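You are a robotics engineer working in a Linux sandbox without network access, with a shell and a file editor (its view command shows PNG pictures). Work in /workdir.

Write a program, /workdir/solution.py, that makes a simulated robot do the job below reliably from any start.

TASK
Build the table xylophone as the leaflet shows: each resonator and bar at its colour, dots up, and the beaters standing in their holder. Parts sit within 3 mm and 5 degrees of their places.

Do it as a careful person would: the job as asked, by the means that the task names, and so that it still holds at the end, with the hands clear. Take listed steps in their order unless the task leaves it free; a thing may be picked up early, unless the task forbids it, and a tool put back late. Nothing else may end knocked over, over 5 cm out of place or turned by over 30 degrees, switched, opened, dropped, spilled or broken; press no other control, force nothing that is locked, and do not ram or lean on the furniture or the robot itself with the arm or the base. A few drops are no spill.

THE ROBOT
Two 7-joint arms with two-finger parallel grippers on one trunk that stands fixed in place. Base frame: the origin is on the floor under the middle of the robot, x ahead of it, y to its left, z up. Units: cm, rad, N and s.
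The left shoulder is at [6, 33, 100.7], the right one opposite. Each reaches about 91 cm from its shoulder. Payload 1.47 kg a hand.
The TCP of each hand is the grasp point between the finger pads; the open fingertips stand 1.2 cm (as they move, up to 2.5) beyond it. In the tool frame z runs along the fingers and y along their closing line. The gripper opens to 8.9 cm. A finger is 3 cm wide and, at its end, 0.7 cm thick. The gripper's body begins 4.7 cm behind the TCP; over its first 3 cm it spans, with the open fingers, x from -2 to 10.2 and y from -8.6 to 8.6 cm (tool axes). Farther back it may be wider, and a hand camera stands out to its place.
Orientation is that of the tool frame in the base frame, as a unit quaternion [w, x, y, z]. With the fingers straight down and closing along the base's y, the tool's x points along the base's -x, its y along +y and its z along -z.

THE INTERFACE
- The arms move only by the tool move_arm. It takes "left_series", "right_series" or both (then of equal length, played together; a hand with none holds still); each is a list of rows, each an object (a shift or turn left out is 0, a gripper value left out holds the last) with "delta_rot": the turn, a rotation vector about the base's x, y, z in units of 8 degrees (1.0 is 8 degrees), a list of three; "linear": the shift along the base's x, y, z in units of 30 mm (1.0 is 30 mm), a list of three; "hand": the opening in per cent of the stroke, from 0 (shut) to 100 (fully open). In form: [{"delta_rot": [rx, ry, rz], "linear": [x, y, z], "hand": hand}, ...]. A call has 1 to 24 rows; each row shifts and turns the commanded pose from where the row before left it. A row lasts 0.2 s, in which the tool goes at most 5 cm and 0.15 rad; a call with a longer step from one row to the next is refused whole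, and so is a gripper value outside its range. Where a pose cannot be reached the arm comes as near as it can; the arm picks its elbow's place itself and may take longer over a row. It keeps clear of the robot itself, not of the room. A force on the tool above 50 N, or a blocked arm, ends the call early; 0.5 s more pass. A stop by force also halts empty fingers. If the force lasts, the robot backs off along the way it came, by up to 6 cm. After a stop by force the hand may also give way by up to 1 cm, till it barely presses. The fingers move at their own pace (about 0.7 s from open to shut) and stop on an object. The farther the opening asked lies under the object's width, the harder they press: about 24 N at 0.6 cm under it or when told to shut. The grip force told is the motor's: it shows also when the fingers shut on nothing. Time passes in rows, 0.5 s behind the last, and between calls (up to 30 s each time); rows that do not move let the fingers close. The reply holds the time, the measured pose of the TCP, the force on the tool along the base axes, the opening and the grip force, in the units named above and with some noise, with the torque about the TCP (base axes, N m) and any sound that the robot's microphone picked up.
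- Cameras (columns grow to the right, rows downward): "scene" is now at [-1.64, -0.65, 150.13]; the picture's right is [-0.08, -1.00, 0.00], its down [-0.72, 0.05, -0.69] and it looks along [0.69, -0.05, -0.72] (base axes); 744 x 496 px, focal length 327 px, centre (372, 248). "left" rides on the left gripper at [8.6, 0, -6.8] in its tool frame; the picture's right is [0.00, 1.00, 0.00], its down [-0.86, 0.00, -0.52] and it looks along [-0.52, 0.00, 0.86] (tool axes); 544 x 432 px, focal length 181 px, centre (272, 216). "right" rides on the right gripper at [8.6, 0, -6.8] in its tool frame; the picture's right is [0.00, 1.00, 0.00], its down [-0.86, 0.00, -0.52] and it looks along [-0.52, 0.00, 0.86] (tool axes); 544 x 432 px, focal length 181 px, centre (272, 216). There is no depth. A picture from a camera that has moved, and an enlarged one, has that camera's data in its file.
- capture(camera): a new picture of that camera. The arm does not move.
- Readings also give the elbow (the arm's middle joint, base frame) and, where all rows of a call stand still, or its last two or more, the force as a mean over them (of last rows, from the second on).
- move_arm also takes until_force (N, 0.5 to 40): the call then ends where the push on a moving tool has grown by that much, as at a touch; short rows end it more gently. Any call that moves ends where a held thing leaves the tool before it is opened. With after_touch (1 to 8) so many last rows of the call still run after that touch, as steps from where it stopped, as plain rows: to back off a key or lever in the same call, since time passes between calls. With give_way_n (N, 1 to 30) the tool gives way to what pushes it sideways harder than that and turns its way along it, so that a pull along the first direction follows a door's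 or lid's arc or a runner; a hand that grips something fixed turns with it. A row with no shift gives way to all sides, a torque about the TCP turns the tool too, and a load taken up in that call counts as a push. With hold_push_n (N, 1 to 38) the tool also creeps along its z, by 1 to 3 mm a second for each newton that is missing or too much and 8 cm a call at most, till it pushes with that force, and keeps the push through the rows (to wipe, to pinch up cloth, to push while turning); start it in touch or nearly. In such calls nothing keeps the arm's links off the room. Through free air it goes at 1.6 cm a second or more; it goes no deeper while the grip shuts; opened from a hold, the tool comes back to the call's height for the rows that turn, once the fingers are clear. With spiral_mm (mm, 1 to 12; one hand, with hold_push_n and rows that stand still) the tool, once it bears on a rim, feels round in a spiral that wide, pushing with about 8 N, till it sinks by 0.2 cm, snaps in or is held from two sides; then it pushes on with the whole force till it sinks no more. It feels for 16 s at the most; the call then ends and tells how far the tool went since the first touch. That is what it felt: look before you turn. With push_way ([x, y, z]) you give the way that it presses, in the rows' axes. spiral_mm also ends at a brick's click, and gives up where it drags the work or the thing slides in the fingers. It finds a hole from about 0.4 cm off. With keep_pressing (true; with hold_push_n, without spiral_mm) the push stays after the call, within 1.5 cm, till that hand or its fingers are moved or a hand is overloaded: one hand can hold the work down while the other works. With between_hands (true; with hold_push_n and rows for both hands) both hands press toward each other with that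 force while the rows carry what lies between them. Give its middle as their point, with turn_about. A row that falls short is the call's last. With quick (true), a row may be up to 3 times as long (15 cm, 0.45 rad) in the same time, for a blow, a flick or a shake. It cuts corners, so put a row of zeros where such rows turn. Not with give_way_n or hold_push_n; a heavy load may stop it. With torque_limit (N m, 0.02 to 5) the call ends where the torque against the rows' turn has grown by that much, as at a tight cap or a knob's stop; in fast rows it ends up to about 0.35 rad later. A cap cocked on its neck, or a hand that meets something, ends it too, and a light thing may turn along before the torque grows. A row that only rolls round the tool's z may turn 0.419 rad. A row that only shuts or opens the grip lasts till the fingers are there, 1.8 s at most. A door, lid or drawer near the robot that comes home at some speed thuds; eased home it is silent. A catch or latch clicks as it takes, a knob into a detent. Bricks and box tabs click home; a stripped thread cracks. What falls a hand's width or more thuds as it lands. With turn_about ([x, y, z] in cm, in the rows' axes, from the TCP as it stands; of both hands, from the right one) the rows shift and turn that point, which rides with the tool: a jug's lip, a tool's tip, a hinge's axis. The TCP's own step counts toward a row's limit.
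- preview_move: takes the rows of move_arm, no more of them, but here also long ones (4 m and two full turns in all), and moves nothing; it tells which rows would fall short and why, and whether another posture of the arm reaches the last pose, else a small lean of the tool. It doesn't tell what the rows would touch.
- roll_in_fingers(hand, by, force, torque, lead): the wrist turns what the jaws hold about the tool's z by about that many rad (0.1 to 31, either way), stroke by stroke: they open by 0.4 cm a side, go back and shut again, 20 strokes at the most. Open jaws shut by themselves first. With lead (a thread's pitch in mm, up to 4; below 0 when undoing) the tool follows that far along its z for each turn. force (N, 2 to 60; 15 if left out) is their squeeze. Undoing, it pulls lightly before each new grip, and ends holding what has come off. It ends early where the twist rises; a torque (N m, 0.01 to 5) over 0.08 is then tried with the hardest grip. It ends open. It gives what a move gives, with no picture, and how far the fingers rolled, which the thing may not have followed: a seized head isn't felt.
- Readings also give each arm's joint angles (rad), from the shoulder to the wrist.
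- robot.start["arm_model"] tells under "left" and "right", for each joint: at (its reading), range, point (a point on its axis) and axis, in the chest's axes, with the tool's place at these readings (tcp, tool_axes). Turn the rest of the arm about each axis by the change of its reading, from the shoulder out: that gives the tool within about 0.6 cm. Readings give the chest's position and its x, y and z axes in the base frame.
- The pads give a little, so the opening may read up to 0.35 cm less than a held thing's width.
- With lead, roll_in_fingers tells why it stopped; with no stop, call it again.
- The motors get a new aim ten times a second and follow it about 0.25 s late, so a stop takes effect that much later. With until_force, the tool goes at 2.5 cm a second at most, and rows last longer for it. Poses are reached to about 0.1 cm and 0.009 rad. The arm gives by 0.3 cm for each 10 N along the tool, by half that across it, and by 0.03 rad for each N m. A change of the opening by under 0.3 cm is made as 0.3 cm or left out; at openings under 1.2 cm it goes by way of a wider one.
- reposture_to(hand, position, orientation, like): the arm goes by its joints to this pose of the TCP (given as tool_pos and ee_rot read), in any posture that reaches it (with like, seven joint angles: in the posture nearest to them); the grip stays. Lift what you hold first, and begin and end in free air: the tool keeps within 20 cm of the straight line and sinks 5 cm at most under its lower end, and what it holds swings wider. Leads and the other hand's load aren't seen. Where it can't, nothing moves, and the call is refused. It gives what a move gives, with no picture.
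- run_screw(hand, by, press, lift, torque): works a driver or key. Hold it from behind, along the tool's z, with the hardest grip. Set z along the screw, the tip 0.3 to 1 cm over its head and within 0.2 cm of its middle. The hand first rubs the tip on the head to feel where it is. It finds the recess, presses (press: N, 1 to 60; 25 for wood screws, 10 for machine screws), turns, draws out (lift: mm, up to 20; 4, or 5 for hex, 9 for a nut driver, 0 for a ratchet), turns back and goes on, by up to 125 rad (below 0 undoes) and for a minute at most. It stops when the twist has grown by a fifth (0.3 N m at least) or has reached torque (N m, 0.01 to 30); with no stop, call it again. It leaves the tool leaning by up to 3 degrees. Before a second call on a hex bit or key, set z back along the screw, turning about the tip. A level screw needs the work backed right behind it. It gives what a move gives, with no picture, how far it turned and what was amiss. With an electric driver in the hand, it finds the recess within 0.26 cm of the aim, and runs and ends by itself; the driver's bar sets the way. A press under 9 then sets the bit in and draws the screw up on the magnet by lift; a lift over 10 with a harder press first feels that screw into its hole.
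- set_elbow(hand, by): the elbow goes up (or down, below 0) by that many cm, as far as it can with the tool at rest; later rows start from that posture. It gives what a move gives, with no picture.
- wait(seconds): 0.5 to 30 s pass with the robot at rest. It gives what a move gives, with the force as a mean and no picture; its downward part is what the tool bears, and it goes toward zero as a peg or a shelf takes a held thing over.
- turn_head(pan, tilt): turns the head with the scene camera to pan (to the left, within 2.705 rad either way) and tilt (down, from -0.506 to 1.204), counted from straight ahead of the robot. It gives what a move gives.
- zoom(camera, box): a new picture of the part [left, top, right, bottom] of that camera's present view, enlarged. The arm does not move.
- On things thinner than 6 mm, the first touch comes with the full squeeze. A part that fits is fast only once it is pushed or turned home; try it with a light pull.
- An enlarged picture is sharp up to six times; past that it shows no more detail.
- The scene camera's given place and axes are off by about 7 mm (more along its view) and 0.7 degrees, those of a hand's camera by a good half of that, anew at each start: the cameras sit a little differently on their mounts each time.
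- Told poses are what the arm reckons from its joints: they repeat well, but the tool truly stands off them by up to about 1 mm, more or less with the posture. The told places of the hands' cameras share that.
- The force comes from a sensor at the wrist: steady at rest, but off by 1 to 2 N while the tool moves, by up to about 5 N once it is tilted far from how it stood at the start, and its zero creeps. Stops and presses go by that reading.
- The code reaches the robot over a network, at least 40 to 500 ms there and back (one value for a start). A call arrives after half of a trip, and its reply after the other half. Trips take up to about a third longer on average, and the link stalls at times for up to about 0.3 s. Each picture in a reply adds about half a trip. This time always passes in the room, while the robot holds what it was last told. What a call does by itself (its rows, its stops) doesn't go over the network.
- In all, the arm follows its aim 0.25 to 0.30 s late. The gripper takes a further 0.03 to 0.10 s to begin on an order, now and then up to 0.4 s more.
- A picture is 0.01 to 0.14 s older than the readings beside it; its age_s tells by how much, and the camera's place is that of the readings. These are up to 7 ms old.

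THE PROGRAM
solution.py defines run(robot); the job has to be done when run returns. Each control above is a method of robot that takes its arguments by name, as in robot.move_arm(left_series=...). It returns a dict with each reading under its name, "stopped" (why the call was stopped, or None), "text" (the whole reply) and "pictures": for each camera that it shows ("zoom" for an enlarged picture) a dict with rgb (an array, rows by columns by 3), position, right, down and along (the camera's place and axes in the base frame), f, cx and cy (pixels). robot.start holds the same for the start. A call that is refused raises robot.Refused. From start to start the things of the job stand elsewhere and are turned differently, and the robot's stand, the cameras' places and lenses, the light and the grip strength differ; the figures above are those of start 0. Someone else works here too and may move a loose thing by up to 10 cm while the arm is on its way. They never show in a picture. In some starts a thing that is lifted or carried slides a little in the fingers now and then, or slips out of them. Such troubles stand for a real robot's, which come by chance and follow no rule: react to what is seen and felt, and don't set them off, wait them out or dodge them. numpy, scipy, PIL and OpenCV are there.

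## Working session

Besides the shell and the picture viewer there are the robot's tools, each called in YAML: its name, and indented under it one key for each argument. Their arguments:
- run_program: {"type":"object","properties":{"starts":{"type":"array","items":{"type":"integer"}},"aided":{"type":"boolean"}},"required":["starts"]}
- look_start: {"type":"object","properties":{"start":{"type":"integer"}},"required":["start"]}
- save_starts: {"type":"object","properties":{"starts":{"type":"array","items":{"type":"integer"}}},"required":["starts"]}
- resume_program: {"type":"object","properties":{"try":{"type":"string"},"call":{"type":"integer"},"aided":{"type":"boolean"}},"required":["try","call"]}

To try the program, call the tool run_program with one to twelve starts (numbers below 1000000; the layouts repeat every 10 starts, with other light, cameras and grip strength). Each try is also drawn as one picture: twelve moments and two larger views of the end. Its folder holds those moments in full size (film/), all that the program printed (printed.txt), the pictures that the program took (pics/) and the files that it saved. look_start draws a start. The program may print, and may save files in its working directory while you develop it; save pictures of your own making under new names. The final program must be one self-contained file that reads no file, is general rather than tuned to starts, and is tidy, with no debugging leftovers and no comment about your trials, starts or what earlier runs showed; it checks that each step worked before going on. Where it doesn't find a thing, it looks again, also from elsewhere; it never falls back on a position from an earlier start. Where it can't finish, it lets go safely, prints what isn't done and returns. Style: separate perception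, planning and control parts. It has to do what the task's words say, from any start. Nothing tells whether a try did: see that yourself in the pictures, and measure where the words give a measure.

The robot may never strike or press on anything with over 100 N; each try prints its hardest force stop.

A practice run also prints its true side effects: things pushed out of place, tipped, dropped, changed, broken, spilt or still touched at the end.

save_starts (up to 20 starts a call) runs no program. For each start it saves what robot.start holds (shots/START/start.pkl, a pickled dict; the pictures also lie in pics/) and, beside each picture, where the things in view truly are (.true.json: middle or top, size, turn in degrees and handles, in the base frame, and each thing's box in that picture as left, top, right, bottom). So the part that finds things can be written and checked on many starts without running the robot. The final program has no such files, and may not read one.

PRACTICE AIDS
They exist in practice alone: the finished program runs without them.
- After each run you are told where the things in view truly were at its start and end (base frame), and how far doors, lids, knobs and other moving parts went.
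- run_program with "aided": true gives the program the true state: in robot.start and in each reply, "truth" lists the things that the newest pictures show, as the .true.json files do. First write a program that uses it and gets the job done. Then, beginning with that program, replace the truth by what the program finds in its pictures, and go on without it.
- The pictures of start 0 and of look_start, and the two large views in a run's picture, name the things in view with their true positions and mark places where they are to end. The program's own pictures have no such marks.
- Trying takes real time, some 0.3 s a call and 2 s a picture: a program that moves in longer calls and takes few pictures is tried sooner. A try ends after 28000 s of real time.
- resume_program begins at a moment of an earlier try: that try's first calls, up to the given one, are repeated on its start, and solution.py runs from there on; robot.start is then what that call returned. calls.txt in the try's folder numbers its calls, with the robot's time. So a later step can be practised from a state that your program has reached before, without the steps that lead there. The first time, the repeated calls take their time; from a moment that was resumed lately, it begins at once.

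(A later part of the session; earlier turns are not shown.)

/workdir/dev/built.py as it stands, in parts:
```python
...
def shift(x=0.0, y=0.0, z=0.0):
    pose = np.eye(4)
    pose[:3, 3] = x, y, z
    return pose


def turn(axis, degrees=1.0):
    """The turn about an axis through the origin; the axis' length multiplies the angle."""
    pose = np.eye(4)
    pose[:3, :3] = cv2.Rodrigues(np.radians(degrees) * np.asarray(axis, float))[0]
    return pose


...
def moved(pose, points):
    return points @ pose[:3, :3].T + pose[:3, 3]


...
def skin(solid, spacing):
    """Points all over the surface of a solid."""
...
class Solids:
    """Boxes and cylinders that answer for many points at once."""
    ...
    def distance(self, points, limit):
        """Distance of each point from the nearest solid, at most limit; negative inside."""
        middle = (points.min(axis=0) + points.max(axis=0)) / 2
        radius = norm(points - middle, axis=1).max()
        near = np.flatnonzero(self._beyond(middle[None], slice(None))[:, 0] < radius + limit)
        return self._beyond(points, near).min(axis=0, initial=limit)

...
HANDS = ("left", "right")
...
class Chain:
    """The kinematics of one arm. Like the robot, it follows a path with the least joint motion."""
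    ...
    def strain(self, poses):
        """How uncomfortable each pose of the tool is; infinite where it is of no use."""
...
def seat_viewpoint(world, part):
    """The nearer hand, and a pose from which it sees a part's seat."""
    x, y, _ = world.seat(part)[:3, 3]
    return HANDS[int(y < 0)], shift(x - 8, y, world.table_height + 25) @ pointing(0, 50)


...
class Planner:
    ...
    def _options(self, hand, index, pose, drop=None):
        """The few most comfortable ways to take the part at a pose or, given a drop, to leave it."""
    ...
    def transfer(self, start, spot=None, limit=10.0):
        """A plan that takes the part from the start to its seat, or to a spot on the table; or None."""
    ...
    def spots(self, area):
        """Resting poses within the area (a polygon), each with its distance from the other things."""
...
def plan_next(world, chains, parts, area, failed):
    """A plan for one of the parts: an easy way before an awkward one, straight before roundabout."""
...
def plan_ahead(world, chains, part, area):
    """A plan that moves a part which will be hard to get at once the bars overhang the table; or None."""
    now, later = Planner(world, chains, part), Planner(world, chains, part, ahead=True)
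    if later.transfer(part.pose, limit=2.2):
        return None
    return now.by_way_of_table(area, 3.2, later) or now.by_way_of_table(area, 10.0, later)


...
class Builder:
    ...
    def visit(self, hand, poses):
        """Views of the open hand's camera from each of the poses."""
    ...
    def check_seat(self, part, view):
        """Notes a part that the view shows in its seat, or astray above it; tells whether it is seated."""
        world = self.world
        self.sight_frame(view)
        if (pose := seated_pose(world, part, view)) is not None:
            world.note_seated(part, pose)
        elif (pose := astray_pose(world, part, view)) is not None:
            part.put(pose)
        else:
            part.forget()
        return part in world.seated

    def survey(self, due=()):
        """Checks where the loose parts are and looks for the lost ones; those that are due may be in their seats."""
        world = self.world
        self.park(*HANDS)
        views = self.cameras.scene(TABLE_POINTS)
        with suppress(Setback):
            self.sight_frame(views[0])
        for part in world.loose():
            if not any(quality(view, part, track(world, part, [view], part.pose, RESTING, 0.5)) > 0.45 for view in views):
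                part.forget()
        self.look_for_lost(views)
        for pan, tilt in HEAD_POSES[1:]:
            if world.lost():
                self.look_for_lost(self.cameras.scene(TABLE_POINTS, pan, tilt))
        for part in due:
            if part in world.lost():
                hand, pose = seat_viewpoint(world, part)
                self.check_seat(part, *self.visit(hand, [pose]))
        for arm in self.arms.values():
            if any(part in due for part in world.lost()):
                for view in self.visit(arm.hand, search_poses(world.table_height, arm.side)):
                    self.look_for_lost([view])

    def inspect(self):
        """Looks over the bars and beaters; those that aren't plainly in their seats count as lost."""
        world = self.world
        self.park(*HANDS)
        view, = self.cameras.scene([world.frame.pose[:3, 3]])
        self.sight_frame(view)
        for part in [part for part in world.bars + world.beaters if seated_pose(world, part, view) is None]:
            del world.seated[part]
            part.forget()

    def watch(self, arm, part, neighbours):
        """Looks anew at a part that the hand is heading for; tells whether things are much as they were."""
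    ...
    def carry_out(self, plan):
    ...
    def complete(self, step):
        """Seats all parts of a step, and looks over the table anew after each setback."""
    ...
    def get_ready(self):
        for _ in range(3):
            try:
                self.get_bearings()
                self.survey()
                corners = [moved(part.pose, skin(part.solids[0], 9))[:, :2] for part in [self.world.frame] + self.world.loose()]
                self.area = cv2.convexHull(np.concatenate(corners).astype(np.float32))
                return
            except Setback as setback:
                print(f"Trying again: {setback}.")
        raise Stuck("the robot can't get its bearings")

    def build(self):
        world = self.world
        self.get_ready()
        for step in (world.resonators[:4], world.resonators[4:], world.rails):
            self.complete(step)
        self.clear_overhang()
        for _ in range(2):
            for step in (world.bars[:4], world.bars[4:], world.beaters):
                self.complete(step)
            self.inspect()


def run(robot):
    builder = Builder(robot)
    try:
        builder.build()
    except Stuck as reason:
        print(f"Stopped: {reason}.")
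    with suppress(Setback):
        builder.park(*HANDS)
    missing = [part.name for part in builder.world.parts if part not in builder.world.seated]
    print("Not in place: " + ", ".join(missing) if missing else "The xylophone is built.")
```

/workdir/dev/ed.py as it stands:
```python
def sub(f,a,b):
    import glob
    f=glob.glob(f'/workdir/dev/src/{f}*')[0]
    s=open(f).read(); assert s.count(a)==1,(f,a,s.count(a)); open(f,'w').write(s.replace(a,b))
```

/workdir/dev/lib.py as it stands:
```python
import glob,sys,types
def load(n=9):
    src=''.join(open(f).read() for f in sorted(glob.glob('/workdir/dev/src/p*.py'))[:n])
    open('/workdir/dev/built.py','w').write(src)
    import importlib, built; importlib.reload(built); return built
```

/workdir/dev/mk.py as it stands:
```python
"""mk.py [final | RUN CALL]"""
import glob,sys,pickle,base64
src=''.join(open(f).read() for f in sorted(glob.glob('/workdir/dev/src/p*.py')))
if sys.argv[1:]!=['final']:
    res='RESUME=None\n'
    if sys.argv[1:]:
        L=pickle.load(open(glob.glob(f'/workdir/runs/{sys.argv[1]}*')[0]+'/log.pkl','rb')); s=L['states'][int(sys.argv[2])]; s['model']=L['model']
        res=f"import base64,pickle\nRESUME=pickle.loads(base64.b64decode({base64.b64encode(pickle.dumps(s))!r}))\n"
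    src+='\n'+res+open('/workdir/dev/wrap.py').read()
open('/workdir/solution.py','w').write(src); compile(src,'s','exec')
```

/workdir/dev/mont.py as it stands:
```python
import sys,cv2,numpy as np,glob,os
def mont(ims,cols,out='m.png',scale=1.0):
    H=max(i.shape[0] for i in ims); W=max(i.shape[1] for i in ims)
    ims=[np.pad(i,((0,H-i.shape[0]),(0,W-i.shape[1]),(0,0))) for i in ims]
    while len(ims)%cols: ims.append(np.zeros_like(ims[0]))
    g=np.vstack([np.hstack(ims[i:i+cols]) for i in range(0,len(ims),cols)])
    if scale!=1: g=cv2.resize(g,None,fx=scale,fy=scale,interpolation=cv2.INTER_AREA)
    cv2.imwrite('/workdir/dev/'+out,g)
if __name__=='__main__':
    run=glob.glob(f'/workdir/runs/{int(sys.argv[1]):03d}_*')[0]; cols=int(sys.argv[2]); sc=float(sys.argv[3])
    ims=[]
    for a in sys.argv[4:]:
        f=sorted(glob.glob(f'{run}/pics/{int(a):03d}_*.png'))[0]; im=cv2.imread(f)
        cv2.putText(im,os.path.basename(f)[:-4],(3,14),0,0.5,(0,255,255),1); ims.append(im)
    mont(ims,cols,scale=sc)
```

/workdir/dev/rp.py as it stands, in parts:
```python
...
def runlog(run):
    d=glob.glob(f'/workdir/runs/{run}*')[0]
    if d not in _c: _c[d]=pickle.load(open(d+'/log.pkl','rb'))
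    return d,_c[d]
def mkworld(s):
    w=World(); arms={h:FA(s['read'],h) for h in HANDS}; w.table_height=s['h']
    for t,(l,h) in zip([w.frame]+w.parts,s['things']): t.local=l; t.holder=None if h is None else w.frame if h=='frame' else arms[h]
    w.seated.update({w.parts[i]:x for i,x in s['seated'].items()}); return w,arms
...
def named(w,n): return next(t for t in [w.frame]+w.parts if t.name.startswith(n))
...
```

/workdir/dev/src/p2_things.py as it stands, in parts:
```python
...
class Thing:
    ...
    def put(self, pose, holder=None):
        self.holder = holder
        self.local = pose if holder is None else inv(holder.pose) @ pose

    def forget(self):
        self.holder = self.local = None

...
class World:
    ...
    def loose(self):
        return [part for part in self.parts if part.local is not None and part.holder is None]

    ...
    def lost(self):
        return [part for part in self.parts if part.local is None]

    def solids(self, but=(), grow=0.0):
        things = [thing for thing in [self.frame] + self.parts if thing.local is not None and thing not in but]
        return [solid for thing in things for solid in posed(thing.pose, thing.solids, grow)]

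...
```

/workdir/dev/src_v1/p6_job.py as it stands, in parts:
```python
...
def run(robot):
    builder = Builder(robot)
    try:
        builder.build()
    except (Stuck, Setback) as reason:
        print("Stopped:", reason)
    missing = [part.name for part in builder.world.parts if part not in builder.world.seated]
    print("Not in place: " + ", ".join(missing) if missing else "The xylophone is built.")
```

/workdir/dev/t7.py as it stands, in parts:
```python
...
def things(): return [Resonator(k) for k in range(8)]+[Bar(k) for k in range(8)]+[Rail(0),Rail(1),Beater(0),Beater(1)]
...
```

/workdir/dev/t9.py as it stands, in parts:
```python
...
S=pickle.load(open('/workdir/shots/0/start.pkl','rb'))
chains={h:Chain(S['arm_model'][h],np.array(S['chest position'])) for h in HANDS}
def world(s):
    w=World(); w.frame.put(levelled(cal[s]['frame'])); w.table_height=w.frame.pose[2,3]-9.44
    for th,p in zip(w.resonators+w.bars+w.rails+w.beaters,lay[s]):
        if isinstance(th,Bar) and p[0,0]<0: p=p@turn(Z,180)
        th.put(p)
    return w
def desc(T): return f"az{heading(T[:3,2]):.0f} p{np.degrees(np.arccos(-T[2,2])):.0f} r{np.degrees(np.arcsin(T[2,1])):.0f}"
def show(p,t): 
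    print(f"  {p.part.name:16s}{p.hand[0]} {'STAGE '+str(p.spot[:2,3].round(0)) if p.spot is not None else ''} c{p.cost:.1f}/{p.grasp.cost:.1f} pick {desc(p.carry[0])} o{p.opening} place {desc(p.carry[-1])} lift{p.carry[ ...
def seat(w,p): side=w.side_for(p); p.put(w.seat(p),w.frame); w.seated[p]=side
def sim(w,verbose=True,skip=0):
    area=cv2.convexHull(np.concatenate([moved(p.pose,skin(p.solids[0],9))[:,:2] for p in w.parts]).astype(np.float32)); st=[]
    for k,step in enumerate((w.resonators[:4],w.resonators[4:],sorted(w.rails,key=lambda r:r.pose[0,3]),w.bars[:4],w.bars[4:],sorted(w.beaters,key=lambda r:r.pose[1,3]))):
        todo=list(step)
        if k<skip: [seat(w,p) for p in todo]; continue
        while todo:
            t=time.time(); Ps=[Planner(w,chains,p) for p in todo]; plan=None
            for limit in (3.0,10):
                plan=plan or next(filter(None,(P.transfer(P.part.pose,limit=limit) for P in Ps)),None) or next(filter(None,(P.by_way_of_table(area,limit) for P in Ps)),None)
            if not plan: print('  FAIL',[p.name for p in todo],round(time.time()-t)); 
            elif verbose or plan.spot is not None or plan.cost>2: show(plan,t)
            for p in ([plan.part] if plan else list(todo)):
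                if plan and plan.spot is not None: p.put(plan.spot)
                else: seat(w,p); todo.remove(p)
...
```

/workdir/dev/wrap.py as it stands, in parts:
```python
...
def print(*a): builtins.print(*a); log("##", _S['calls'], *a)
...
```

```bash
cd /workdir/dev; python3 - <<'E'
from ed import sub
sub('p6','''        return part in world.seated

''','''        return part in world.seated

    def visit_seat(self, part):
        hand, pose = seat_viewpoint(self.world, part)
        self.check_seat(part, *self.visit(hand, [pose]))

''')
sub('p6','''                hand, pose = seat_viewpoint(world, part)
                self.check_seat(part, *self.visit(hand, [pose]))
''','''                self.visit_seat(part)
''')
sub('p6','''        """Looks over the bars and beaters; those that aren't plainly in their seats count as lost."""''','''        """Looks over the bars and beaters, and from close by at any that isn't plainly in its seat."""''')
sub('p6','''            del world.seated[part]
            part.forget()
''','''            del world.seated[part]
            self.visit_seat(part)
''')
sub('p6','''        for _ in range(2):
            for step in (world.bars[:4], world.bars[4:], world.beaters):
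                self.complete(step)
            self.inspect()
''','''        for _ in range(3):
            for step in (world.bars[:4], world.bars[4:], world.beaters):
                self.complete(step)
            self.inspect()
            if len(world.seated) == len(world.parts):
                return
''')
sub('p6','except Stuck as reason:','except (Stuck, Setback) as reason:')
sub('p6','''            del world.seated[part]
            self.visit_seat(part)
''','''            del world.seated[part]
            part.forget()
            self.visit_seat(part)
''')
s=open('t9.py').read()
i=s.index('def sim(')
s=s[:i]+'''def sim(w,verbose=True,skip=0,stop=9):
    area=cv2.convexHull(np.concatenate([moved(p.pose,skin(p.solids[0],9))[:,:2] for p in w.parts+[w.frame]]).astype(np.float32)); st=[]
    for k,step in enumerate((w.resonators[:4],w.resonators[4:],sorted(w.rails,key=lambda r:r.pose[0,3]),w.bars[:4],w.bars[4:],w.beaters)[:stop]):
        todo=list(step); n=0
        if k<skip: [seat(w,p) for p in todo]; continue
        if k==3:
            for b in 2*w.beaters:
                t=time.time(); plan=plan_ahead(w,chains,b,area)
                if plan: print(' A',end=''); show(plan,t); b.put(plan.spot)
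        while todo:
            t=time.time(); plan=plan_next(w,chains,todo,area,[]); n+=1
            if not plan or n>12: plan=None; print('  FAIL',[p.name for p in todo],round(time.time()-t)); 
            elif verbose or plan.spot is not None or plan.cost>2 or k==5: show(plan,t)
            for p in ([plan.part] if plan else list(todo)):
                if plan and plan.spot is not None: p.put(plan.spot)
                else: seat(w,p); todo.remove(p)
if __name__=='__main__':
    for s in map(int,sys.argv[3:]): print(s); sim(world(s),int(sys.argv[1]),int(sys.argv[2]))
'''
open('t9.py','w').write(s)
E
export OMP_NUM_THREADS=1; (python3 t9.py 0 0 10 11 12 13 14 > o1 2>&1 &  python3 t9.py 0 0 15 16 17 18 19 > o2 2>&1; wait); cat o1 o2 | sed 's/  */ /g; s/ r-\?0//g'
```

```text
10
 A beater 1 l STAGE [54. 7.] c2.3/0.3 pick az-98 p30 o2.4 place az40 p30 lift2 1.1s
 A beater 2 r STAGE [54. -5.] c2.3/0.7 pick az87 p43 r7 o1.7 place az40 p42 lift2 2.1s
 orange bar r STAGE [65. 24.] c0.9/0.3 pick az-3 p48 o4.5 place az15 p48 lift15 3.4s
 beater 1 r c0.9/0.0 pick az40 p42 o3.2 place az7 p46 lift23 0.4s
 beater 2 r c0.9/0.0 pick az40 p42 o3.2 place az14 p46 lift23 0.4s
11
 A beater 1 l STAGE [54. 7.] c2.8/0.7 pick az-93 p31 r-7 o3.2 place az40 p30 lift2 1.2s
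 A beater 2 r STAGE [54. -5.] c2.2/0.6 pick az89 p43 r7 o1.7 place az40 p42 lift2 1.9s
 orange bar r STAGE [ 62. -18.] c1.0/0.0 pick az-8 p56 o4.5 place az-45 p56 lift3 1.5s
 beater 1 r c0.9/0.0 pick az40 p42 o3.2 place az5 p46 lift23 0.4s
 beater 2 r c0.9/0.0 pick az40 p42 o3.2 place az12 p46 lift23 0.4s
12
 A beater 2 l STAGE [53. 23.] c2.6/0.7 pick az-76 p31 r-7 o2.4 place az60 p30 lift3 1.3s
 beater 1 r c2.0/0.3 pick az92 p42 o2.4 place az4 p46 lift28 0.5s
 beater 2 r c0.9/0.0 pick az60 p42 o3.2 place az12 p46 lift23 0.3s
13
 A beater 1 l STAGE [ 56. -17.] c2.1/0.6 pick az-91 p52 o3.2 place az-60 p52 lift3 2.5s
 beater 1 r c1.5/0.0 pick az-60 p42 o3.2 place az20 p46 lift17 0.3s
 beater 2 r c1.6/0.2 pick az87 p42 o3.2 place az5 p46 lift26 1.0s
14
 A beater 2 l STAGE [52. 12.] c1.2/0.0 pick az-74 p42 o3.2 place az-0 p42 lift2 1.1s
 orange bar r STAGE [62. 6.] c0.5/0.0 pick az3 p56 o4.5 place az-0 p56 lift15 1.3s
 beater 1 r c1.6/0.0 pick az97 p42 o3.2 place az6 p46 lift23 0.4s
 beater 2 r c1.2/0.0 pick az-0 p42 o3.2 place az21 p46 lift23 0.4s
15
 A beater 1 r STAGE [53. 23.] c2.2/0.7 pick az83 p43 r7 o1.7 place az60 p42 lift2 2.1s
 A beater 2 l STAGE [ 53. -23.] c2.5/1.1 pick az-75 p44 r-15 o1.7 place az-60 p42 lift2 1.5s
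 beater 1 r c0.9/0.0 pick az60 p42 o3.2 place az8 p46 lift23 0.4s
 beater 2 l c1.2/0.0 pick az-60 p42 o3.2 place az-29 p46 lift16 0.4s
16
 A beater 1 l STAGE [56. -1.] c3.1/0.3 pick az-89 p42 o3.2 place az60 p42 lift15 1.3s
 beater 1 r c1.0/0.0 pick az60 p42 o3.2 place az9 p46 lift23 0.4s
 beater 2 r c1.7/0.2 pick az89 p42 o3.2 place az1 p46 lift26 0.5s
17
 A beater 1 l STAGE [ 53. -23.] c2.3/0.8 pick az-84 p44 r-15 o1.7 place az-60 p42 lift2 1.2s
 beater 1 r c1.4/0.0 pick az-60 p42 o3.2 place az22 p46 lift16 0.3s
 beater 2 r c1.7/0.2 pick az86 p42 o1.7 place az7 p46 lift26 0.5s
18
 A beater 1 l STAGE [54. 22.] c2.9/0.7 pick az-74 p31 r-7 o1.7 place az80 p30 lift3 1.2s
 beater 1 r c0.9/0.0 pick az80 p42 o3.2 place az9 p46 lift24 0.4s
 beater 2 r c1.8/0.3 pick az87 p42 o3.2 place az1 p46 lift28 0.5s
19
 A beater 1 l STAGE [52. 9.] c1.5/0.0 pick az-87 p42 o1.7 place az-20 p42 lift2 1.0s
 purple bar l STAGE [ 60. -30.] c1.0/0.4 pick az-28 p48 o4.5 place az-30 p48 lift15 1.5s
 beater 1 r c1.4/0.0 pick az-20 p42 o3.2 place az18 p46 lift22 0.4s
 beater 2 r c1.6/0.0 pick az91 p42 o3.2 place az10 p46 lift23 0.4s
```

```bash
cd /workdir/dev; python3 - <<'E'
from ed import sub
sub('p4','''            if all(cv2.pointPolygonTest(area, tuple(end), True) > -0.5 for end in ends):
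                found.append((spot, others.distance(points, 5.0).min()))
''','''            inside = min(cv2.pointPolygonTest(area, tuple(end), True) for end in ends)
            if inside > -0.5:
                found.append((spot, others.distance(points, min(inside + 2.5, 5.0)).min()))
''')
sub('p4','each with its distance from the other things."""','each with the room that it has about it."""')
E
cat > t26.py <<'E'
from t9 import *
rng=np.random.default_rng(int(sys.argv[1]))
for it in range(int(sys.argv[2])):
    s=rng.integers(10,20); w=world(s); k=rng.integers(0,8); p=w.resonators[k]
    area=cv2.convexHull(np.concatenate([moved(q.pose,skin(q.solids[0],9))[:,:2] for q in w.parts+[w.frame]]).astype(np.float32))
    for q in w.resonators[:k]: seat(w,q)
    S=Solids(w.solids([p])); pts=np.concatenate([skin(x,0.7) for x in p.solids]); base=p.pose[:2,3].copy()
    while True:
        yaw=rng.uniform(-180,180); P=shift(*(base+rng.normal(0,6,2)),w.table_height)@turn(Z,yaw)@p.rests[1]
        if S.distance(moved(P,pts),3).min()>0 and moved(P,pts)[:,0].min()>50: break
    p.put(P); print(s,p.name,P[:2,3],'yaw',round(yaw),'gap %.1f'%S.distance(moved(P,pts),9).min(),end=': ')
    for n in range(4):
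        t=time.time(); plan=plan_next(w,chains,[p],area,[])
        if not plan: print('FAIL',end=''); break
        print(f"[{'' if plan.part is p else plan.part.name} {plan.hand[0]} c{plan.cost:.1f} {desc(plan.carry[0])} > {desc(plan.carry[-1])} {'seat' if plan.spot is None else 'up' if plan.spot[2,2]>.9 else 'lie'} {time.time()-t:.0f}s]".replace(' r0','').replace(' r-0',''),end=' ')
        if plan.spot is None: break
        plan.part.put(plan.spot)
    print()
E
export OMP_NUM_THREADS=1; (python3 t26.py 1 16 > o1 2>&1 &  python3 t26.py 2 16 > o2 2>&1; wait); cat o1 o2 | sed 's/ resonator//g'
```

```text
14 teal [ 61.58 -29.71] yaw 162 gap 1.0: [ r c2.3 az162 p19 > az39 p66 seat 0s] 
12 yellow [ 51.84 -42.59] yaw -28 gap 3.9: [ r c1.0 az-28 p28 > az37 p58 seat 0s] 
16 teal [ 55.13 -23.33] yaw -61 gap 5.4: [ r c1.3 az-61 p19 > az41 p66 seat 1s] 
11 green [56.46 41.5 ] yaw -132 gap 6.1: [ l c2.2 az-132 p20 > az-23 p66 seat 0s] 
15 yellow [ 55.92 -47.59] yaw 15 gap 2.4: [ r c1.2 az15 p20 > az41 p66 seat 0s] 
13 pink [71.36 30.12] yaw 100 gap 1.4: [ l c2.0 az100 p20 > az-10 p63 up 2s] [ r c0.4 az40 p50 > az35 p50 seat 0s] 
14 red [ 52.06 -33.32] yaw -86 gap 2.1: [ l c1.7 az-86 p55 > az-1 p32 seat 1s] 
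16 teal [ 53.07 -16.87] yaw 91 gap 1.0: [ r c1.7 az65 p21 r-10 > az41 p66 seat 0s] 
10 blue [55.72 44.54] yaw 103 gap 7.8: [ l c1.6 az103 p18 > az-41 p66 seat 0s] 
13 orange [54.01 33.34] yaw -40 gap 0.0: [ l c2.2 az-129 p10 r10 > az-47 p0 lie 1s] [ r c1.2 az40 p29 > az45 p58 seat 0s] 
18 blue [57.51 46.58] yaw 159 gap 6.2: [ l c1.9 az159 p18 > az-39 p66 seat 0s] 
16 purple [ 64.11 -45.54] yaw -50 gap 1.6: [ r c1.1 az-50 p25 > az41 p58 seat 0s] 
13 green [64.02 48.9 ] yaw 38 gap 2.4: [ l c1.2 az38 p28 > az-45 p58 seat 0s] 
10 teal [ 56.19 -24.28] yaw -76 gap 1.5: [ l c2.2 az-76 p45 > az-1 p40 seat 1s] 
15 red [ 51.43 -23.91] yaw 4 gap 3.3: [ r c1.2 az4 p21 > az41 p66 seat 0s] 
19 yellow [ 57.3  -51.51] yaw -111 gap 6.9: [ r c1.6 az-111 p20 > az50 p66 seat 0s] 
18 yellow [ 63.82 -58.95] yaw -73 gap 9.0: [ r c1.1 az-73 p20 > az41 p66 seat 0s] 
13 teal [ 58.08 -20.46] yaw -81 gap 1.8: [ r c2.3 az-81 p20 > az35 p65 seat 0s] 
12 orange [57.54 28.67] yaw 48 gap 1.0: [ l c2.0 az23 p22 r10 > az-10 p67 up 2s] [ l c0.5 az-0 p50 > az-3 p50 seat 0s] 
13 green [58.1  37.91] yaw -113 gap 2.7: [ l c2.1 az-113 p20 > az10 p66 up 1s] [ l c0.5 az-10 p50 > az-45 p50 seat 0s] 
16 pink [54.42 30.89] yaw 99 gap 9.0: [ l c1.7 az99 p17 > az-39 p66 seat 0s] 
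12 green [55.23 52.45] yaw -107 gap 9.0: [ l c2.1 az-107 p20 > az-23 p66 seat 0s] 
14 purple [ 51.89 -44.74] yaw 34 gap 7.5: [ r c1.5 az34 p25 > az19 p58 seat 1s] 
14 pink [59.99 29.7 ] yaw 121 gap 3.6: [ l c2.6 az121 p17 > az-41 p66 seat 0s] 
17 teal [ 59.03 -29.62] yaw 96 gap 4.0: [ r c1.6 az96 p19 > az40 p66 seat 0s] 
19 orange [55.37 32.41] yaw -115 gap 4.7: [ l c2.3 az-115 p21 > az-30 p66 seat 0s] 
18 purple [ 57.88 -34.21] yaw 43 gap 2.6: [ r c1.4 az43 p25 > az41 p58 seat 0s] 
18 purple [ 60.3  -43.73] yaw 27 gap 2.0: [ r c1.3 az27 p25 > az41 p58 seat 0s] 
15 pink [69.39 24.5 ] yaw -98 gap 0.1: [ l c2.3 az-98 p45 > az-40 p38 up 1s] [ r c0.4 az10 p50 > az31 p50 seat 0s] 
10 red [ 61.36 -27.21] yaw -77 gap 1.3: [ r c1.7 az-54 p23 r10 > az10 p66 up 1s] [ l c0.3 az-40 p50 > az-21 p50 seat 0s] 
12 red [ 56.02 -37.21] yaw 106 gap 0.7: [purple r c0.2 az-15 p50 > az-10 p50 up 15s] [ r c2.3 az106 p21 > az27 p66 seat 0s] 
18 teal [ 52.41 -19.61] yaw -41 gap 1.4: [ r c2.3 az-32 p46 r-10 > az31 p40 seat 1s] 
```

```bash
cd /workdir/dev; cat > t27.py <<'E'
from t9 import *
from rp import runlog,mkworld,named
d,L=runlog(sys.argv[1]); s=L['states'][int(sys.argv[2])] if sys.argv[2]!='end' else L['end']; w,_=mkworld(s); area=s['area']
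chains={h:Chain(L['model'][h],np.array(s['read']['chest position'])) for h in HANDS}
todo=[named(w,n) for n in sys.argv[3:]]
for p in todo: print(p.name,p.pose[:3,3],p.pose[:3,2])
for n in range(7):
    t=time.time(); plan=plan_next(w,chains,todo,area,[])
    if not plan: print('FAIL',time.time()-t); break
    show(plan,t)
    if plan.spot is None: seat(w,plan.part); todo.remove(plan.part)
    else: plan.part.put(plan.spot)
    if not todo: break
E
python3 t27.py 018_start25 112 "red r"; python3 t27.py 018_start25 112 "teal r";  python3 t27.py 018_start27 end "beater 1"
```

```text
red resonator [ 65.9  -29.89  75.79] [ 0.86 -0.52  0.05]
  beater 2        r STAGE [54. 25.] c2.4/0.7 pick az83 p43 r7 o1.7 place az48 p43 r-7 lift6 13.9s
  teal resonator  r STAGE [ 58. -43.] c2.0/1.0 pick az14 p10 r10 o5.0 place az-61 p0 r0 lift5 13.1s
  red resonator   r STAGE [ 54. -30.] c2.3/1.0 pick az59 p10 r10 o5.0 place az-88 p0 r0 lift2 2.9s
  red resonator   r  c1.4/0.2 pick az0 p29 r0 o5.0 place az40 p58 r0 lift20 0.3s
teal resonator [ 65.25 -37.85  75.78] [ 0.24 -0.97  0.08]
  teal resonator  r STAGE [ 53. -29.] c2.2/1.0 pick az14 p10 r10 o5.0 place az-142 p0 r0 lift5 1.4s
  teal resonator  r  c1.2/0.3 pick az-40 p19 r0 o5.0 place az40 p66 r0 lift16 0.3s
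beater 1 [66.9  19.55 74.94] [0.17 0.99 0.04]
FAIL 15.496694326400757
```

```bash
cd /workdir/dev; python3 - <<'E'
from ed import sub
sub('p4','''    def _bounds(self, start, goal):
        """For each hand and grasp, a lower bound on the cost of a transfer from reach alone."""
        costs = np.array([grasp.cost for grasp in self.grasps])
        return np.array([costs + sum(self.chains[hand].strain(pose @ self.tools).min(axis=1) for pose in (start, goal))
                         for hand in HANDS])
''','''    def _strains(self, pose):
        """For each hand and grasp, the least strain of holding the part in a pose."""
        return np.array([self.chains[hand].strain(pose @ self.tools).min(axis=1) for hand in HANDS])

    def _bounds(self, start, goal):
        """For each hand and grasp, a lower bound on the cost of a transfer from reach alone."""
        return [grasp.cost for grasp in self.grasps] + self._strains(start) + self._strains(goal)

    def _pick_costs(self):
        """For each hand and grasp, the least cost of taking the part where it lies."""
        return np.array([[grasp.cost + min([option.cost for option in self._options(hand, index, self.part.pose)] + [np.inf])
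                          for index, grasp in enumerate(self.grasps)] for hand in HANDS])
''')
sub('p4','''        start, seat, onward = self.part.pose, self.world.seat(self.part), onward or self
        ranked = [(self._bounds(start, spot).min() + self._bounds(spot, seat).min() + 3 / room, spot)
''','''        start, seat, onward, picks = self.part.pose, self.world.seat(self.part), onward or self, self._pick_costs()
        ranked = [((picks + self._strains(spot)).min() + self._bounds(spot, seat).min() + 3 / room, spot)
''')
sub('p4','''        start = self.part.pose
        ranked = [(self._bounds(start, spot).min() + 6 / room, spot) for spot, room in self.spots(area)
                  if crowd.distance(moved(spot, self.points), 8.0).min() > 7.0]
        plans = (self.transfer(start, spot) for _, spot in sorted(ranked, key=lambda option: option[0])[:10])
''','''        start, picks = self.part.pose, self._pick_costs()
        ranked = [((picks + self._strains(spot)).min() + 6 / room, spot) for spot, room in self.spots(area)
                  if crowd.distance(moved(spot, self.points), 8.0).min() > 7.0]
        plans = (self.transfer(start, spot) for bound, spot in sorted(ranked, key=lambda option: option[0])[:10] if bound < np.inf)
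''')
sub('p4','later.transfer(part.pose, limit=2.2)','later.transfer(part.pose, limit=1.5)')
E
python3 t27.py 018_start25 112 "red r"; export OMP_NUM_THREADS=1; (python3 t9.py 0 2 10 11 12 13 14 > o1 2>&1 &  python3 t9.py 0 2 15 16 17 18 19 > o2 2>&1; wait); cat o1 o2 | sed 's/  */ /g; s/ r-\?0//g; s/beater /b/; s/STAGE//; s/pick //; s/place/>/'
```

```text
red resonator [ 65.9  -29.89  75.79] [ 0.86 -0.52  0.05]
  teal resonator  r STAGE [ 58. -43.] c2.0/1.0 pick az14 p10 r10 o5.0 place az-61 p0 r0 lift5 0.7s
  red resonator   r STAGE [ 54. -30.] c2.3/1.0 pick az59 p10 r10 o5.0 place az-88 p0 r0 lift2 2.5s
  red resonator   r  c1.4/0.2 pick az0 p29 r0 o5.0 place az40 p58 r0 lift20 0.3s
10
 A b1 l  [56. 7.] c2.3/0.3 az-98 p30 o2.4 > az40 p30 lift3 1.1s
 A b2 r  [56. 1.] c2.3/0.7 az87 p43 r7 o1.7 > az40 p42 lift2 1.2s
 orange bar r  [65. 24.] c0.9/0.3 az-3 p48 o4.5 > az15 p48 lift15 2.4s
 b1 r c0.9/0.0 az40 p42 o3.2 > az7 p46 lift23 0.3s
 b2 r c0.9/0.0 az40 p42 o3.2 > az14 p46 lift23 0.2s
11
 A b1 l  [56. 7.] c2.8/0.7 az-93 p31 r-7 o3.2 > az40 p30 lift2 1.1s
 A b2 r  [56. -5.] c2.2/0.6 az89 p43 r7 o1.7 > az40 p42 lift2 1.1s
 orange bar r  [ 62. -18.] c1.0/0.0 az-8 p56 o4.5 > az-45 p56 lift3 1.0s
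 b1 r c0.9/0.0 az40 p42 o3.2 > az5 p46 lift23 0.2s
 b2 r c0.9/0.0 az40 p42 o3.2 > az12 p46 lift23 0.2s
12
 A b1 r  [56. 16.] c1.9/0.3 az92 p42 o2.4 > az80 p42 lift2 1.3s
 A b2 l  [ 53. -29.] c1.7/0.3 az-89 p42 o1.7 > az-60 p42 lift2 1.1s
 b1 r c1.0/0.0 az80 p42 o3.2 > az12 p46 lift24 0.3s
 b2 l c1.2/0.3 az-60 p42 o3.2 > az-33 p46 lift17 0.2s
13
 A b1 l  [ 59. -22.] c2.2/0.6 az-91 p52 o3.2 > az-80 p52 lift2 1.0s
 A b2 r  [56. 5.] c1.2/0.0 az87 p42 o3.2 > az60 p42 lift2 1.3s
 A b1 r  [56. 16.] c2.0/0.0 az-80 p42 o3.2 > az80 p42 lift3 0.9s
 b1 r c1.0/0.0 az80 p42 o3.2 > az13 p46 lift24 0.2s
 b2 r c1.0/0.0 az60 p42 o3.2 > az13 p46 lift23 0.3s
14
 A b1 r  [ 56. -17.] c1.5/0.0 az97 p42 o3.2 > az40 p42 lift2 1.0s
 A b2 l  [56. 7.] c1.8/0.0 az-74 p42 o3.2 > az40 p42 lift2 0.8s
 orange bar r  [62. 0.] c0.4/0.0 az3 p56 o4.5 > az-0 p56 lift11 0.9s
 b1 r c1.0/0.0 az40 p42 o3.2 > az6 p46 lift23 0.3s
 b2 r c0.9/0.0 az40 p42 o3.2 > az14 p46 lift23 0.3s
15
 A b1 r  [56. 23.] c2.2/0.7 az83 p43 r7 o1.7 > az60 p42 lift3 1.4s
 A b2 l  [ 56. -28.] c2.7/1.1 az-75 p44 r-15 o1.7 > az-72 p43 r-7 lift2 1.2s
 A b2 r  [56. 5.] c1.8/0.3 az-80 p30 o3.2 > az60 p30 lift3 1.1s
 b1 r c1.0/0.2 az60 p42 o3.2 > az1 p46 lift26 0.3s
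 b2 r c0.9/0.0 az60 p42 o3.2 > az16 p46 lift23 0.3s
16
 A b1 l  [ 56. -29.] c1.8/0.3 az-89 p42 o3.2 > az-60 p42 lift3 1.0s
 A b2 r  [59. 16.] c1.6/0.0 az89 p42 o1.7 > az80 p42 lift2 1.1s
 b1 r c1.3/0.0 az-60 p42 o3.2 > az16 p46 lift16 0.2s
 b2 r c1.0/0.0 az80 p42 o3.2 > az9 p46 lift23 0.3s
17
 A b1 l  [ 53. -23.] c2.3/0.8 az-84 p44 r-15 o1.7 > az-60 p42 lift2 1.6s
 A b2 r  [56. -1.] c1.6/0.2 az86 p42 o1.7 > az60 p42 lift2 1.1s
 b1 r c1.4/0.0 az-60 p42 o3.2 > az22 p46 lift16 0.2s
 b2 r c1.0/0.0 az60 p42 o3.2 > az15 p46 lift23 0.3s
18
 A b1 l  [56. 5.] c2.8/0.7 az-74 p31 r-7 o1.7 > az60 p30 lift12 1.0s
 A b2 r  [56. -7.] c1.7/0.3 az87 p42 o3.2 > az60 p42 lift2 1.1s
 b1 r c0.9/0.0 az60 p42 o3.2 > az9 p46 lift23 0.2s
 b2 r c1.0/0.0 az60 p42 o3.2 > az9 p46 lift23 0.3s
19
 A b1 l  [53. 23.] c2.3/0.3 az-87 p30 o1.7 > az60 p30 lift3 1.1s
 A b2 r  [ 55. -21.] c1.4/0.0 az91 p42 o3.2 > az20 p42 lift2 1.1s
 purple bar l  [62. -6.] c0.9/0.0 az-28 p56 o4.5 > az-0 p56 lift15 0.6s
 b1 r c0.9/0.0 az60 p42 o3.2 > az10 p46 lift23 0.2s
 b2 r c1.0/0.0 az20 p42 o3.2 > az10 p46 lift23 0.2s
```

```bash
cd /workdir/dev; python3 - <<'E'
from ed import sub
sub('p6','''        for beater in 2 * self.world.beaters:
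            try:
                if beater in self.world.loose() and (plan := plan_ahead(self.world, self.chains, beater, self.area)):
                    self.carry_out(plan)
            except Setback as setback:
                print(f"Trying again: {setback}.")
                self.survey()
''','''        world = self.world
        for beater in world.beaters:
            for _ in range(3):
                try:
                    if beater in world.loose() and (plan := plan_ahead(world, self.chains, beater, self.area)):
                        self.carry_out(plan)
                    break
                except Setback as setback:
                    print(f"Trying again: {setback}.")
                    self.survey()
''')
E
python3 mk.py
```

```text
(no output)
```

run_program:
  starts: [25,27,28,29]

```text
start 25: the program ran to its end; ended at 312 s after 189 calls; force stops 0; side effects: none; picture: runs/020_start25/film.png
truly, at the start (base frame, cm): xylophone frame middle [77.4, -0.8, 79.4], turned -90.0 degrees; pin rail middle [55.1, -0.6, 76.0], turned -87.0 degrees; pin rail middle [61.6, 0.5, 76.0], turned -90.0 degrees; red resonator middle [53.2, -28.5, 78.1], turned 100.0 degrees; red dot bar middle [78.0, 26.2, 74.7], turned -94.0 degrees; orange resonator middle [62.2, 31.5, 77.6], turned 84.0 degrees; orange dot bar middle [77.4, -37.2, 74.7], turned -91.0 degrees; yellow resonator middle [58.5, -48.9, 77.2], turned 89.0 degrees; yellow dot bar middle [82.0, 38.3, 74.7], turned -97.0 degrees; green resonator middle [57.1, 49.1, 77.1], turned 63.0 degrees; green dot bar middle [74.4, -25.9, 74.7], turned -88.0 degrees; teal resonator middle [63.0, -32.6, 76.7], turned 114.0 degrees; teal dot bar middle [73.4, -47.0,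 74.7], turned -102.0 degrees; blue resonator middle [53.0, 29.5, 76.4], turned 85.0 degrees; blue dot bar middle [77.4, 32.0, 74.7], turned -90.0 degrees; purple resonator middle [56.0, -38.2, 76.2], turned 90.0 degrees
truly, at the end (base frame, cm): xylophone frame middle [77.4, -0.8, 79.4], turned -90.0 degrees; pin rail middle [55.1, -0.6, 76.0], turned -87.0 degrees; pin rail middle [61.6, 0.5, 76.0], turned -90.0 degrees; red resonator middle [77.2, 15.7, 80.7], turned 121.0 degrees; red dot bar middle [78.0, 26.2, 74.7], turned -94.0 degrees; orange resonator middle [77.2, 11.6, 81.2], turned 56.0 degrees; orange dot bar middle [77.4, -37.2, 74.7], turned -91.0 degrees; yellow resonator middle [77.3, 7.4, 81.6], turned 115.0 degrees; yellow dot bar middle [82.0, 38.3, 74.7], turned -97.0 degrees; green resonator middle [77.4, 3.1, 81.7], turned 2.0 degrees; green dot bar middle [74.4, -25.9, 74.7], turned -88.0 degrees; teal resonator middle [63.0, -32.6, 76.7], turned 114.0 degrees; teal dot bar middle [73.4, -47.0, 74.7], turned -102.0 degrees; blue resonator middle [53.0, 29.5, 76.4], turned 85.0 degrees; blue dot bar middle [77.4, 32.0, 74.7], turned -90.0 degrees; purple resonator middle [56.0, -38.2, 76.2], turned 90.0 degrees
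Trying again: the orange resonator isn't in its seat.
Stopped: no way was found for the orange resonator.
Not in place: orange resonator, teal resonator, blue resonator, purple resonator, pink resonator, pin rail 1, pin rail 2, red bar, orange bar, yellow bar, green bar, teal bar, blue bar, purple bar, pink bar, beater 1, beater 2

start 27: the program ran to its end; ended at 908 s after 564 calls; force stops 0; side effects: none; picture: runs/020_start27/film.png
truly, at the start (base frame, cm): xylophone frame middle [78.7, 1.0, 79.4], turned -90.0 degrees; pin rail middle [52.2, -3.0, 76.0], turned -89.0 degrees; pin rail middle [58.3, -0.3, 76.0], turned -94.0 degrees; red resonator middle [58.2, -32.8, 78.1], turned 84.0 degrees; red dot bar middle [74.6, 26.3, 74.7], turned -92.0 degrees; orange resonator middle [55.6, 33.0, 77.6], turned 81.0 degrees; orange dot bar middle [77.3, -38.5, 74.7], turned -96.0 degrees; yellow resonator middle [54.7, -44.7, 77.2], turned 96.0 degrees; yellow dot bar middle [71.6, 38.4, 74.7], turned -99.0 degrees; green resonator middle [57.0, 45.4, 77.1], turned 65.0 degrees; green dot bar middle [73.2, -25.8, 74.7], turned -87.0 degrees; teal resonator middle [60.6, -25.0, 76.7], turned 83.0 degrees; teal dot bar middle [74.3, -49.0, 74.7], turned -82.0 degrees; blue resonator middle [58.1, 39.0, 76.4], turned 115.0 degrees; blue dot bar middle [75.0, 32.1, 74.7], turned -90.0 degrees; purple resonator middle [64.1, -39.4, 76.2], turned 87.0 degrees
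truly, at the end (base frame, cm): xylophone frame middle [78.7, 1.0, 79.4], turned -90.0 degrees; pin rail middle [83.4, 2.8, 85.4], turned -93.0 degrees; pin rail middle [73.9, 2.8, 85.4], turned -87.0 degrees; red resonator middle [78.7, 17.6, 80.7], turned 109.0 degrees; red dot bar middle [78.7, 17.6, 86.2], turned -91.0 degrees; orange resonator middle [78.7, 13.3, 81.2], turned 76.0 degrees; orange dot bar middle [78.7, 13.4, 86.2], turned -90.0 degrees; yellow resonator middle [78.7, 9.1, 81.6], turned 139.0 degrees; yellow dot bar middle [78.7, 9.2, 86.2], turned -90.0 degrees; green resonator middle [78.7, 5.0, 81.7], turned 39.0 degrees; green dot bar middle [78.6, 5.0, 86.2], turned -90.0 degrees; teal resonator middle [78.8, 0.7, 82.1], turned 87.0 degrees; teal dot bar middle [78.6, 0.8, 86.2], turned -90.0 degrees; blue resonator middle [78.8, -3.5, 82.4], turned 77.0 degrees; blue dot bar middle [78.7, -3.4, 86.2], turned -90.0 degrees; purple dot bar middle [78.6, -7.6, 86.2], turned -90.0 degrees
Trying again: the right arm didn't get through: stopped in row 3 (right hand): the held thing left the tool; the commanded pose is now the measured one.
Trying again: the left arm didn't get through: stopped in row 5 (left hand): the held thing left the tool; the commanded pose is now the measured one.
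Trying again: the left arm didn't get through: stopped in row 4 (left hand): the held thing left the tool; the commanded pose is now the measured one.
Trying again: the left arm didn't get through: stopped in row 3 (left hand): the held thing left the tool; the commanded pose is now the measured one.
The xylophone is built.

start 28: the program ran to its end; ended at 701 s after 429 calls; force stops 0; side effects: none; picture: runs/020_start28/film.png
truly, at the start (base frame, cm): xylophone frame middle [78.0, -1.1, 79.4], turned -89.0 degrees; pin rail middle [54.9, 1.4, 76.0], turned -92.0 degrees; pin rail middle [60.0, -0.5, 76.0], turned -91.0 degrees; red resonator middle [56.2, -31.4, 78.1], turned 79.0 degrees; red dot bar middle [73.1, 27.0, 74.7], turned -92.0 degrees; orange resonator middle [61.4, 33.0, 77.6], turned 81.0 degrees; orange dot bar middle [72.9, -37.9, 74.7], turned -96.0 degrees; yellow resonator middle [66.4, -44.3, 77.2], turned 70.0 degrees; yellow dot bar middle [75.1, 38.2, 74.7], turned -89.0 degrees; green resonator middle [55.0, 45.6, 77.1], turned 92.0 degrees; green dot bar middle [70.7, -26.6, 74.7], turned -88.0 degrees; teal resonator middle [53.4, -23.9, 76.7], turned 82.0 degrees; teal dot bar middle [82.1, -48.4, 74.7], turned -92.0 degrees; blue resonator middle [53.5, 34.7, 76.4], turned 102.0 degrees; blue dot bar middle [75.0, 32.1, 74.7], turned -90.0 degrees; purple resonator middle [57.5, -43.3, 76.2], turned 113.0 degrees
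truly, at the end (base frame, cm): xylophone frame middle [78.0, -1.1, 79.4], turned -89.0 degrees; pin rail middle [82.7, 0.9, 85.4], turned -92.0 degrees; pin rail middle [73.2, 0.6, 85.4], turned -86.0 degrees; red dot bar middle [77.6, 15.4, 86.2], turned -88.0 degrees; orange dot bar middle [77.7, 11.2, 86.2], turned -88.0 degrees; yellow resonator middle [77.8, 7.1, 81.6], turned 114.0 degrees; yellow dot bar middle [77.7, 7.2, 86.2], turned -88.0 degrees; green resonator middle [77.9, 2.8, 81.7], turned 52.0 degrees; green dot bar middle [77.9, 2.9, 86.2], turned -88.0 degrees; teal resonator middle [78.1, -1.3, 82.1], turned 102.0 degrees; teal dot bar middle [78.0, -1.2, 86.2], turned -88.0 degrees; blue resonator middle [78.1, -5.5, 82.4], turned 70.0 degrees; blue dot bar middle [78.1, -5.6, 86.2], turned -88.0 degrees; purple resonator middle [78.1, -9.7, 82.6], turned 146.0 degrees; purple dot bar middle [71.8, 46.4, 74.7], turned -87.0 degrees; pink resonator middle [78.3, -14.0, 82.8], turned 65.0 degrees
Stopped: no way was found for the purple bar.
Not in place: purple bar, beater 1, beater 2

start 29: the program ran to its end; ended at 750 s after 465 calls; force stops 0; side effects: none; picture: runs/020_start29/film.png
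truly, at the start (base frame, cm): xylophone frame middle [82.7, 0.5, 79.4], turned -80.0 degrees; pin rail middle [53.9, 0.5, 76.0], turned -83.0 degrees; pin rail middle [60.4, -3.9, 76.0], turned -91.0 degrees; red resonator middle [56.9, -31.4, 78.1], turned 105.0 degrees; red dot bar middle [75.0, 25.9, 74.7], turned -90.0 degrees; orange resonator middle [56.5, 33.0, 77.6], turned 82.0 degrees; orange dot bar middle [74.2, -38.6, 74.7], turned -85.0 degrees; yellow resonator middle [54.2, -44.8, 77.2], turned 79.0 degrees; yellow dot bar middle [76.0, 38.2, 74.7], turned -93.0 degrees; green resonator middle [63.0, 31.0, 77.1], turned 91.0 degrees; green dot bar middle [73.7, -26.1, 74.7], turned -84.0 degrees; teal resonator middle [54.5, -22.7, 76.7], turned 70.0 degrees; teal dot bar middle [73.6, -48.2, 74.7], turned -82.0 degrees; blue resonator middle [53.3, 39.3, 76.4], turned 93.0 degrees; blue dot bar middle [75.9, 32.0, 74.7], turned -86.0 degrees; purple resonator middle [53.5, -37.8, 76.2], turned 115.0 degrees
truly, at the end (base frame, cm): xylophone frame middle [82.7, 0.5, 79.4], turned -80.0 degrees; pin rail middle [87.0, 3.1, 85.4], turned -83.0 degrees; pin rail middle [77.7, 1.5, 85.4], turned -77.0 degrees; red resonator middle [79.8, 16.8, 80.7], turned 125.0 degrees; red dot bar middle [79.8, 16.8, 86.2], turned -81.0 degrees; orange resonator middle [80.7, 12.6, 81.2], turned 68.0 degrees; orange dot bar middle [80.5, 12.8, 86.2], turned -80.0 degrees; yellow resonator middle [81.3, 8.5, 81.6], turned 117.0 degrees; yellow dot bar middle [81.3, 8.6, 86.2], turned -81.0 degrees; green resonator middle [82.0, 4.3, 81.7], turned 65.0 degrees; green dot bar middle [82.1, 4.3, 86.2], turned -80.0 degrees; teal resonator middle [82.8, 0.3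, 82.1], turned 71.0 degrees; teal dot bar middle [73.6, -48.2, 74.7], turned -82.0 degrees; blue resonator middle [83.6, -4.0, 82.4], turned 64.0 degrees; blue dot bar middle [83.4, -3.8, 86.2], turned -80.0 degrees; purple resonator middle [84.2, -8.2, 82.6], turned 151.0 degrees
Stopped: no way was found for the teal bar.
Not in place: teal bar, beater 1, beater 2
```

```bash
cd /workdir/dev; python3 sm.py 020; grep -n -B22 -A22 "isn't in its seat" /workdir/runs/020_start25/out.txt | cut -c1-125 | grep -v "look scene"; python3 t27.py 020_start28 end "purple b"; python3 t27.py 020_start29 end "teal b"
```

```text
--- 020_start25
45:orangeR< 67 the orange resonator isn't in its seat. REF | 126:greenR< 186 Stopped: no way was found for the orange resonator.
--- 020_start27
68:yellowR> REF | 156:purpleR> SLIP@167 z81.7 | 194:pinkR> slid[ 0.04 0.02 0.2 0. -0.03 -0. ] | 257:bt1<S | 275:bt2>S | 396:blueB< SLIP@408 z92.51 | 434:purpleB< SLIP@445 z89.25 | 452:purpleB< SLIP@461 z79.04 | 488:pinkB> slid[ 0.01 -0.02 -0.4 -0. 0.71 0.08] | 532:bt2> 563 The xylophone is built.
--- 020_start28
71:yellowR> slid[-0.07 -0.07 -0.22 -0. 0.03 0. ] | 248:bt1>S | 266:bt2<S | 400:pinkB> 429 Stopped: no way was found for the purple bar.
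--- 020_start29
27:redR< slid[ 0.04 0.02 -0.28 0.01 -0. 0. ] | 46:orangeR< x2 slid[ 0.03 0.03 -0.23 0.01 0.03 -0. ] | 78:yellowR> slid[-0.02 -0.03 -0.22 -0.02 -0.19 -0. ] slid[-0.06 -0.02 0.22 0.02 0.04 0. ] | 122:tealR< slid[-0.03 0.02 -0.21 0. 0. 0. ] | 142:blueR< x1 slid[ 0.15 -0. -0.43 0.01 -0.19 0. ] | 162:purpleR> x1 | 258:bt1<S | 278:bt2>S | 422:purpleB<S x1 | 439:purpleB> 465 Stopped: no way was found for the teal bar.
67-  53 t97 move l n8 [61.46 31.69 82.74] az-15.0 p50.3 r-0.3 w4.96 F[0.4, -0.5, -0.4] G  
68-  54 t98 move l n1 [61.45 31.68 82.75] az-15.0 p50.3 r-0.3 w3.43 F[0.5, -0.4, 0.0]   
69-  55 t100 move l n3 [61.41 31.71 84.68] az-15.0 p50.3 r-0.3 w3.43 F[0.7, -0.4, -0.9]   
70-  56 t103 move l n16 [76.71 11.97 93.55] az-39.1 p50.2 r-0.4 w3.43 F[0.6, 0.0, -0.8]   
71-  57 look left
72-       follow_held orange resonator [-0.02 -0.04 -0.07 -0.   -0.   -0.  ] s0.83 n72
73-       follow_frame frame [-0.05  0.01  0.08  0.01  0.1  -0.04] s0.96 n307
74-  58 t105 move l n2 [76.77 11.9  92.81] az-39.1 p50.5 r-0.6 w3.43 F[0.5, -0.3, -0.9]   
75-  59 t106 move l n2 [76.66 11.97 92.8 ] az-39.1 p50.5 r-0.6 w3.43 F[0.6, -0.3, -0.8]   
76-  60 t111 move l n24 [76.6  12.   88.16] az-39.1 p50.5 r-0.6 w3.43 F[0.4, -0.4, -0.7] G  
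77-  61 t114 move l n9 [76.65 11.97 86.67] az-39.1 p50.5 r-0.6 w3.43 F[0.4, -0.2, -0.7] G  
78-  62 look left
79-       follow_held orange resonator [-0.02 -0.05  0.11 -0.01 -0.   -0.  ] s0.60 n53
80-  63 t115 move l n1 [76.66 11.97 86.7 ] az-39.1 p50.5 r-0.6 w3.91 F[0.5, -0.1, -0.3]   
81-  64 t116 move l n5 [76.61 11.97 91.78] az-38.9 p50.6 r-0.7 w3.91 F[0.5, -0.4, -0.7]   
82-  65 look left
83-       follow_frame frame [ 0.02  0.01  0.05 -0.01  0.04  0.  ] s0.91 n321
84-       seated_pose orange resonator [-0.05  0.02 -0.01  0.    0.   -0.  ] s0.39 n39
85-  66 t118 move l n3 [76.6  11.96 94.69] az-39.1 p50.5 r-0.6 w3.91 F[0.1, -0.6, -0.7]   
86-  67 look left
87-       follow_frame frame [-0.03 -0.02  0.08 -0.02  0.1  -0.02] s0.90 n334
88-       seated_pose orange resonator [-0.04  0.01 -0.01  0.    0.   -0.  ] s0.49 n49
89:## 67 Trying again: the orange resonator isn't in its seat.
90-  68 t121 move l n11 [ 60.07  11.85 106.01] az-39.0 p50.5 r-0.7 w3.91 F[0.4, -0.5, -0.5]   
91-   REFUSED reposture_to was refused: it found no way there; nothing moved
92-  69 t123 repo l n0 [ 48.99  33.94 107.02] az-20.2 p47.7 r0.2 w3.91 F[0.5, -0.3, -0.6]   
93-  70 t131 repo l n0 [ 38.03  55.97 108.  ] az-0.4 p45.2 r0.2 w3.91 F[0.4, -0.3, -0.4]   
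98-       follow_frame frame [ 0.04  0.03 -0.04 -0.04  0.03  0.18] s0.92 n451
107-  86 t145 repo l n0 [ 60.    11.44 105.99] az0.1 p49.9 r-0.1 w3.91 F[0.3, -0.4, -0.2]   
108-  87 t147 move l n5 [69.2  11.56 98.88] az0.1 p50.1 r-0.1 w8.87 F[0.7, -0.2, -0.4]   
109-  88 look left
110-       follow_frame frame [ 0.02  0.01  0.02 -0.09  0.06 -0.09] s0.90 n396
111-       seated_pose orange resonator [-0.03 -0.01 -0.   -0.    0.01 -0.  ] s0.43 n47
purple bar [71.87 46.47 75.48] [0. 0. 1.]
FAIL 0.7216341495513916
teal bar [ 73.66 -48.28  75.33] [ 0. -0.  1.]
FAIL 0.7127625942230225
```

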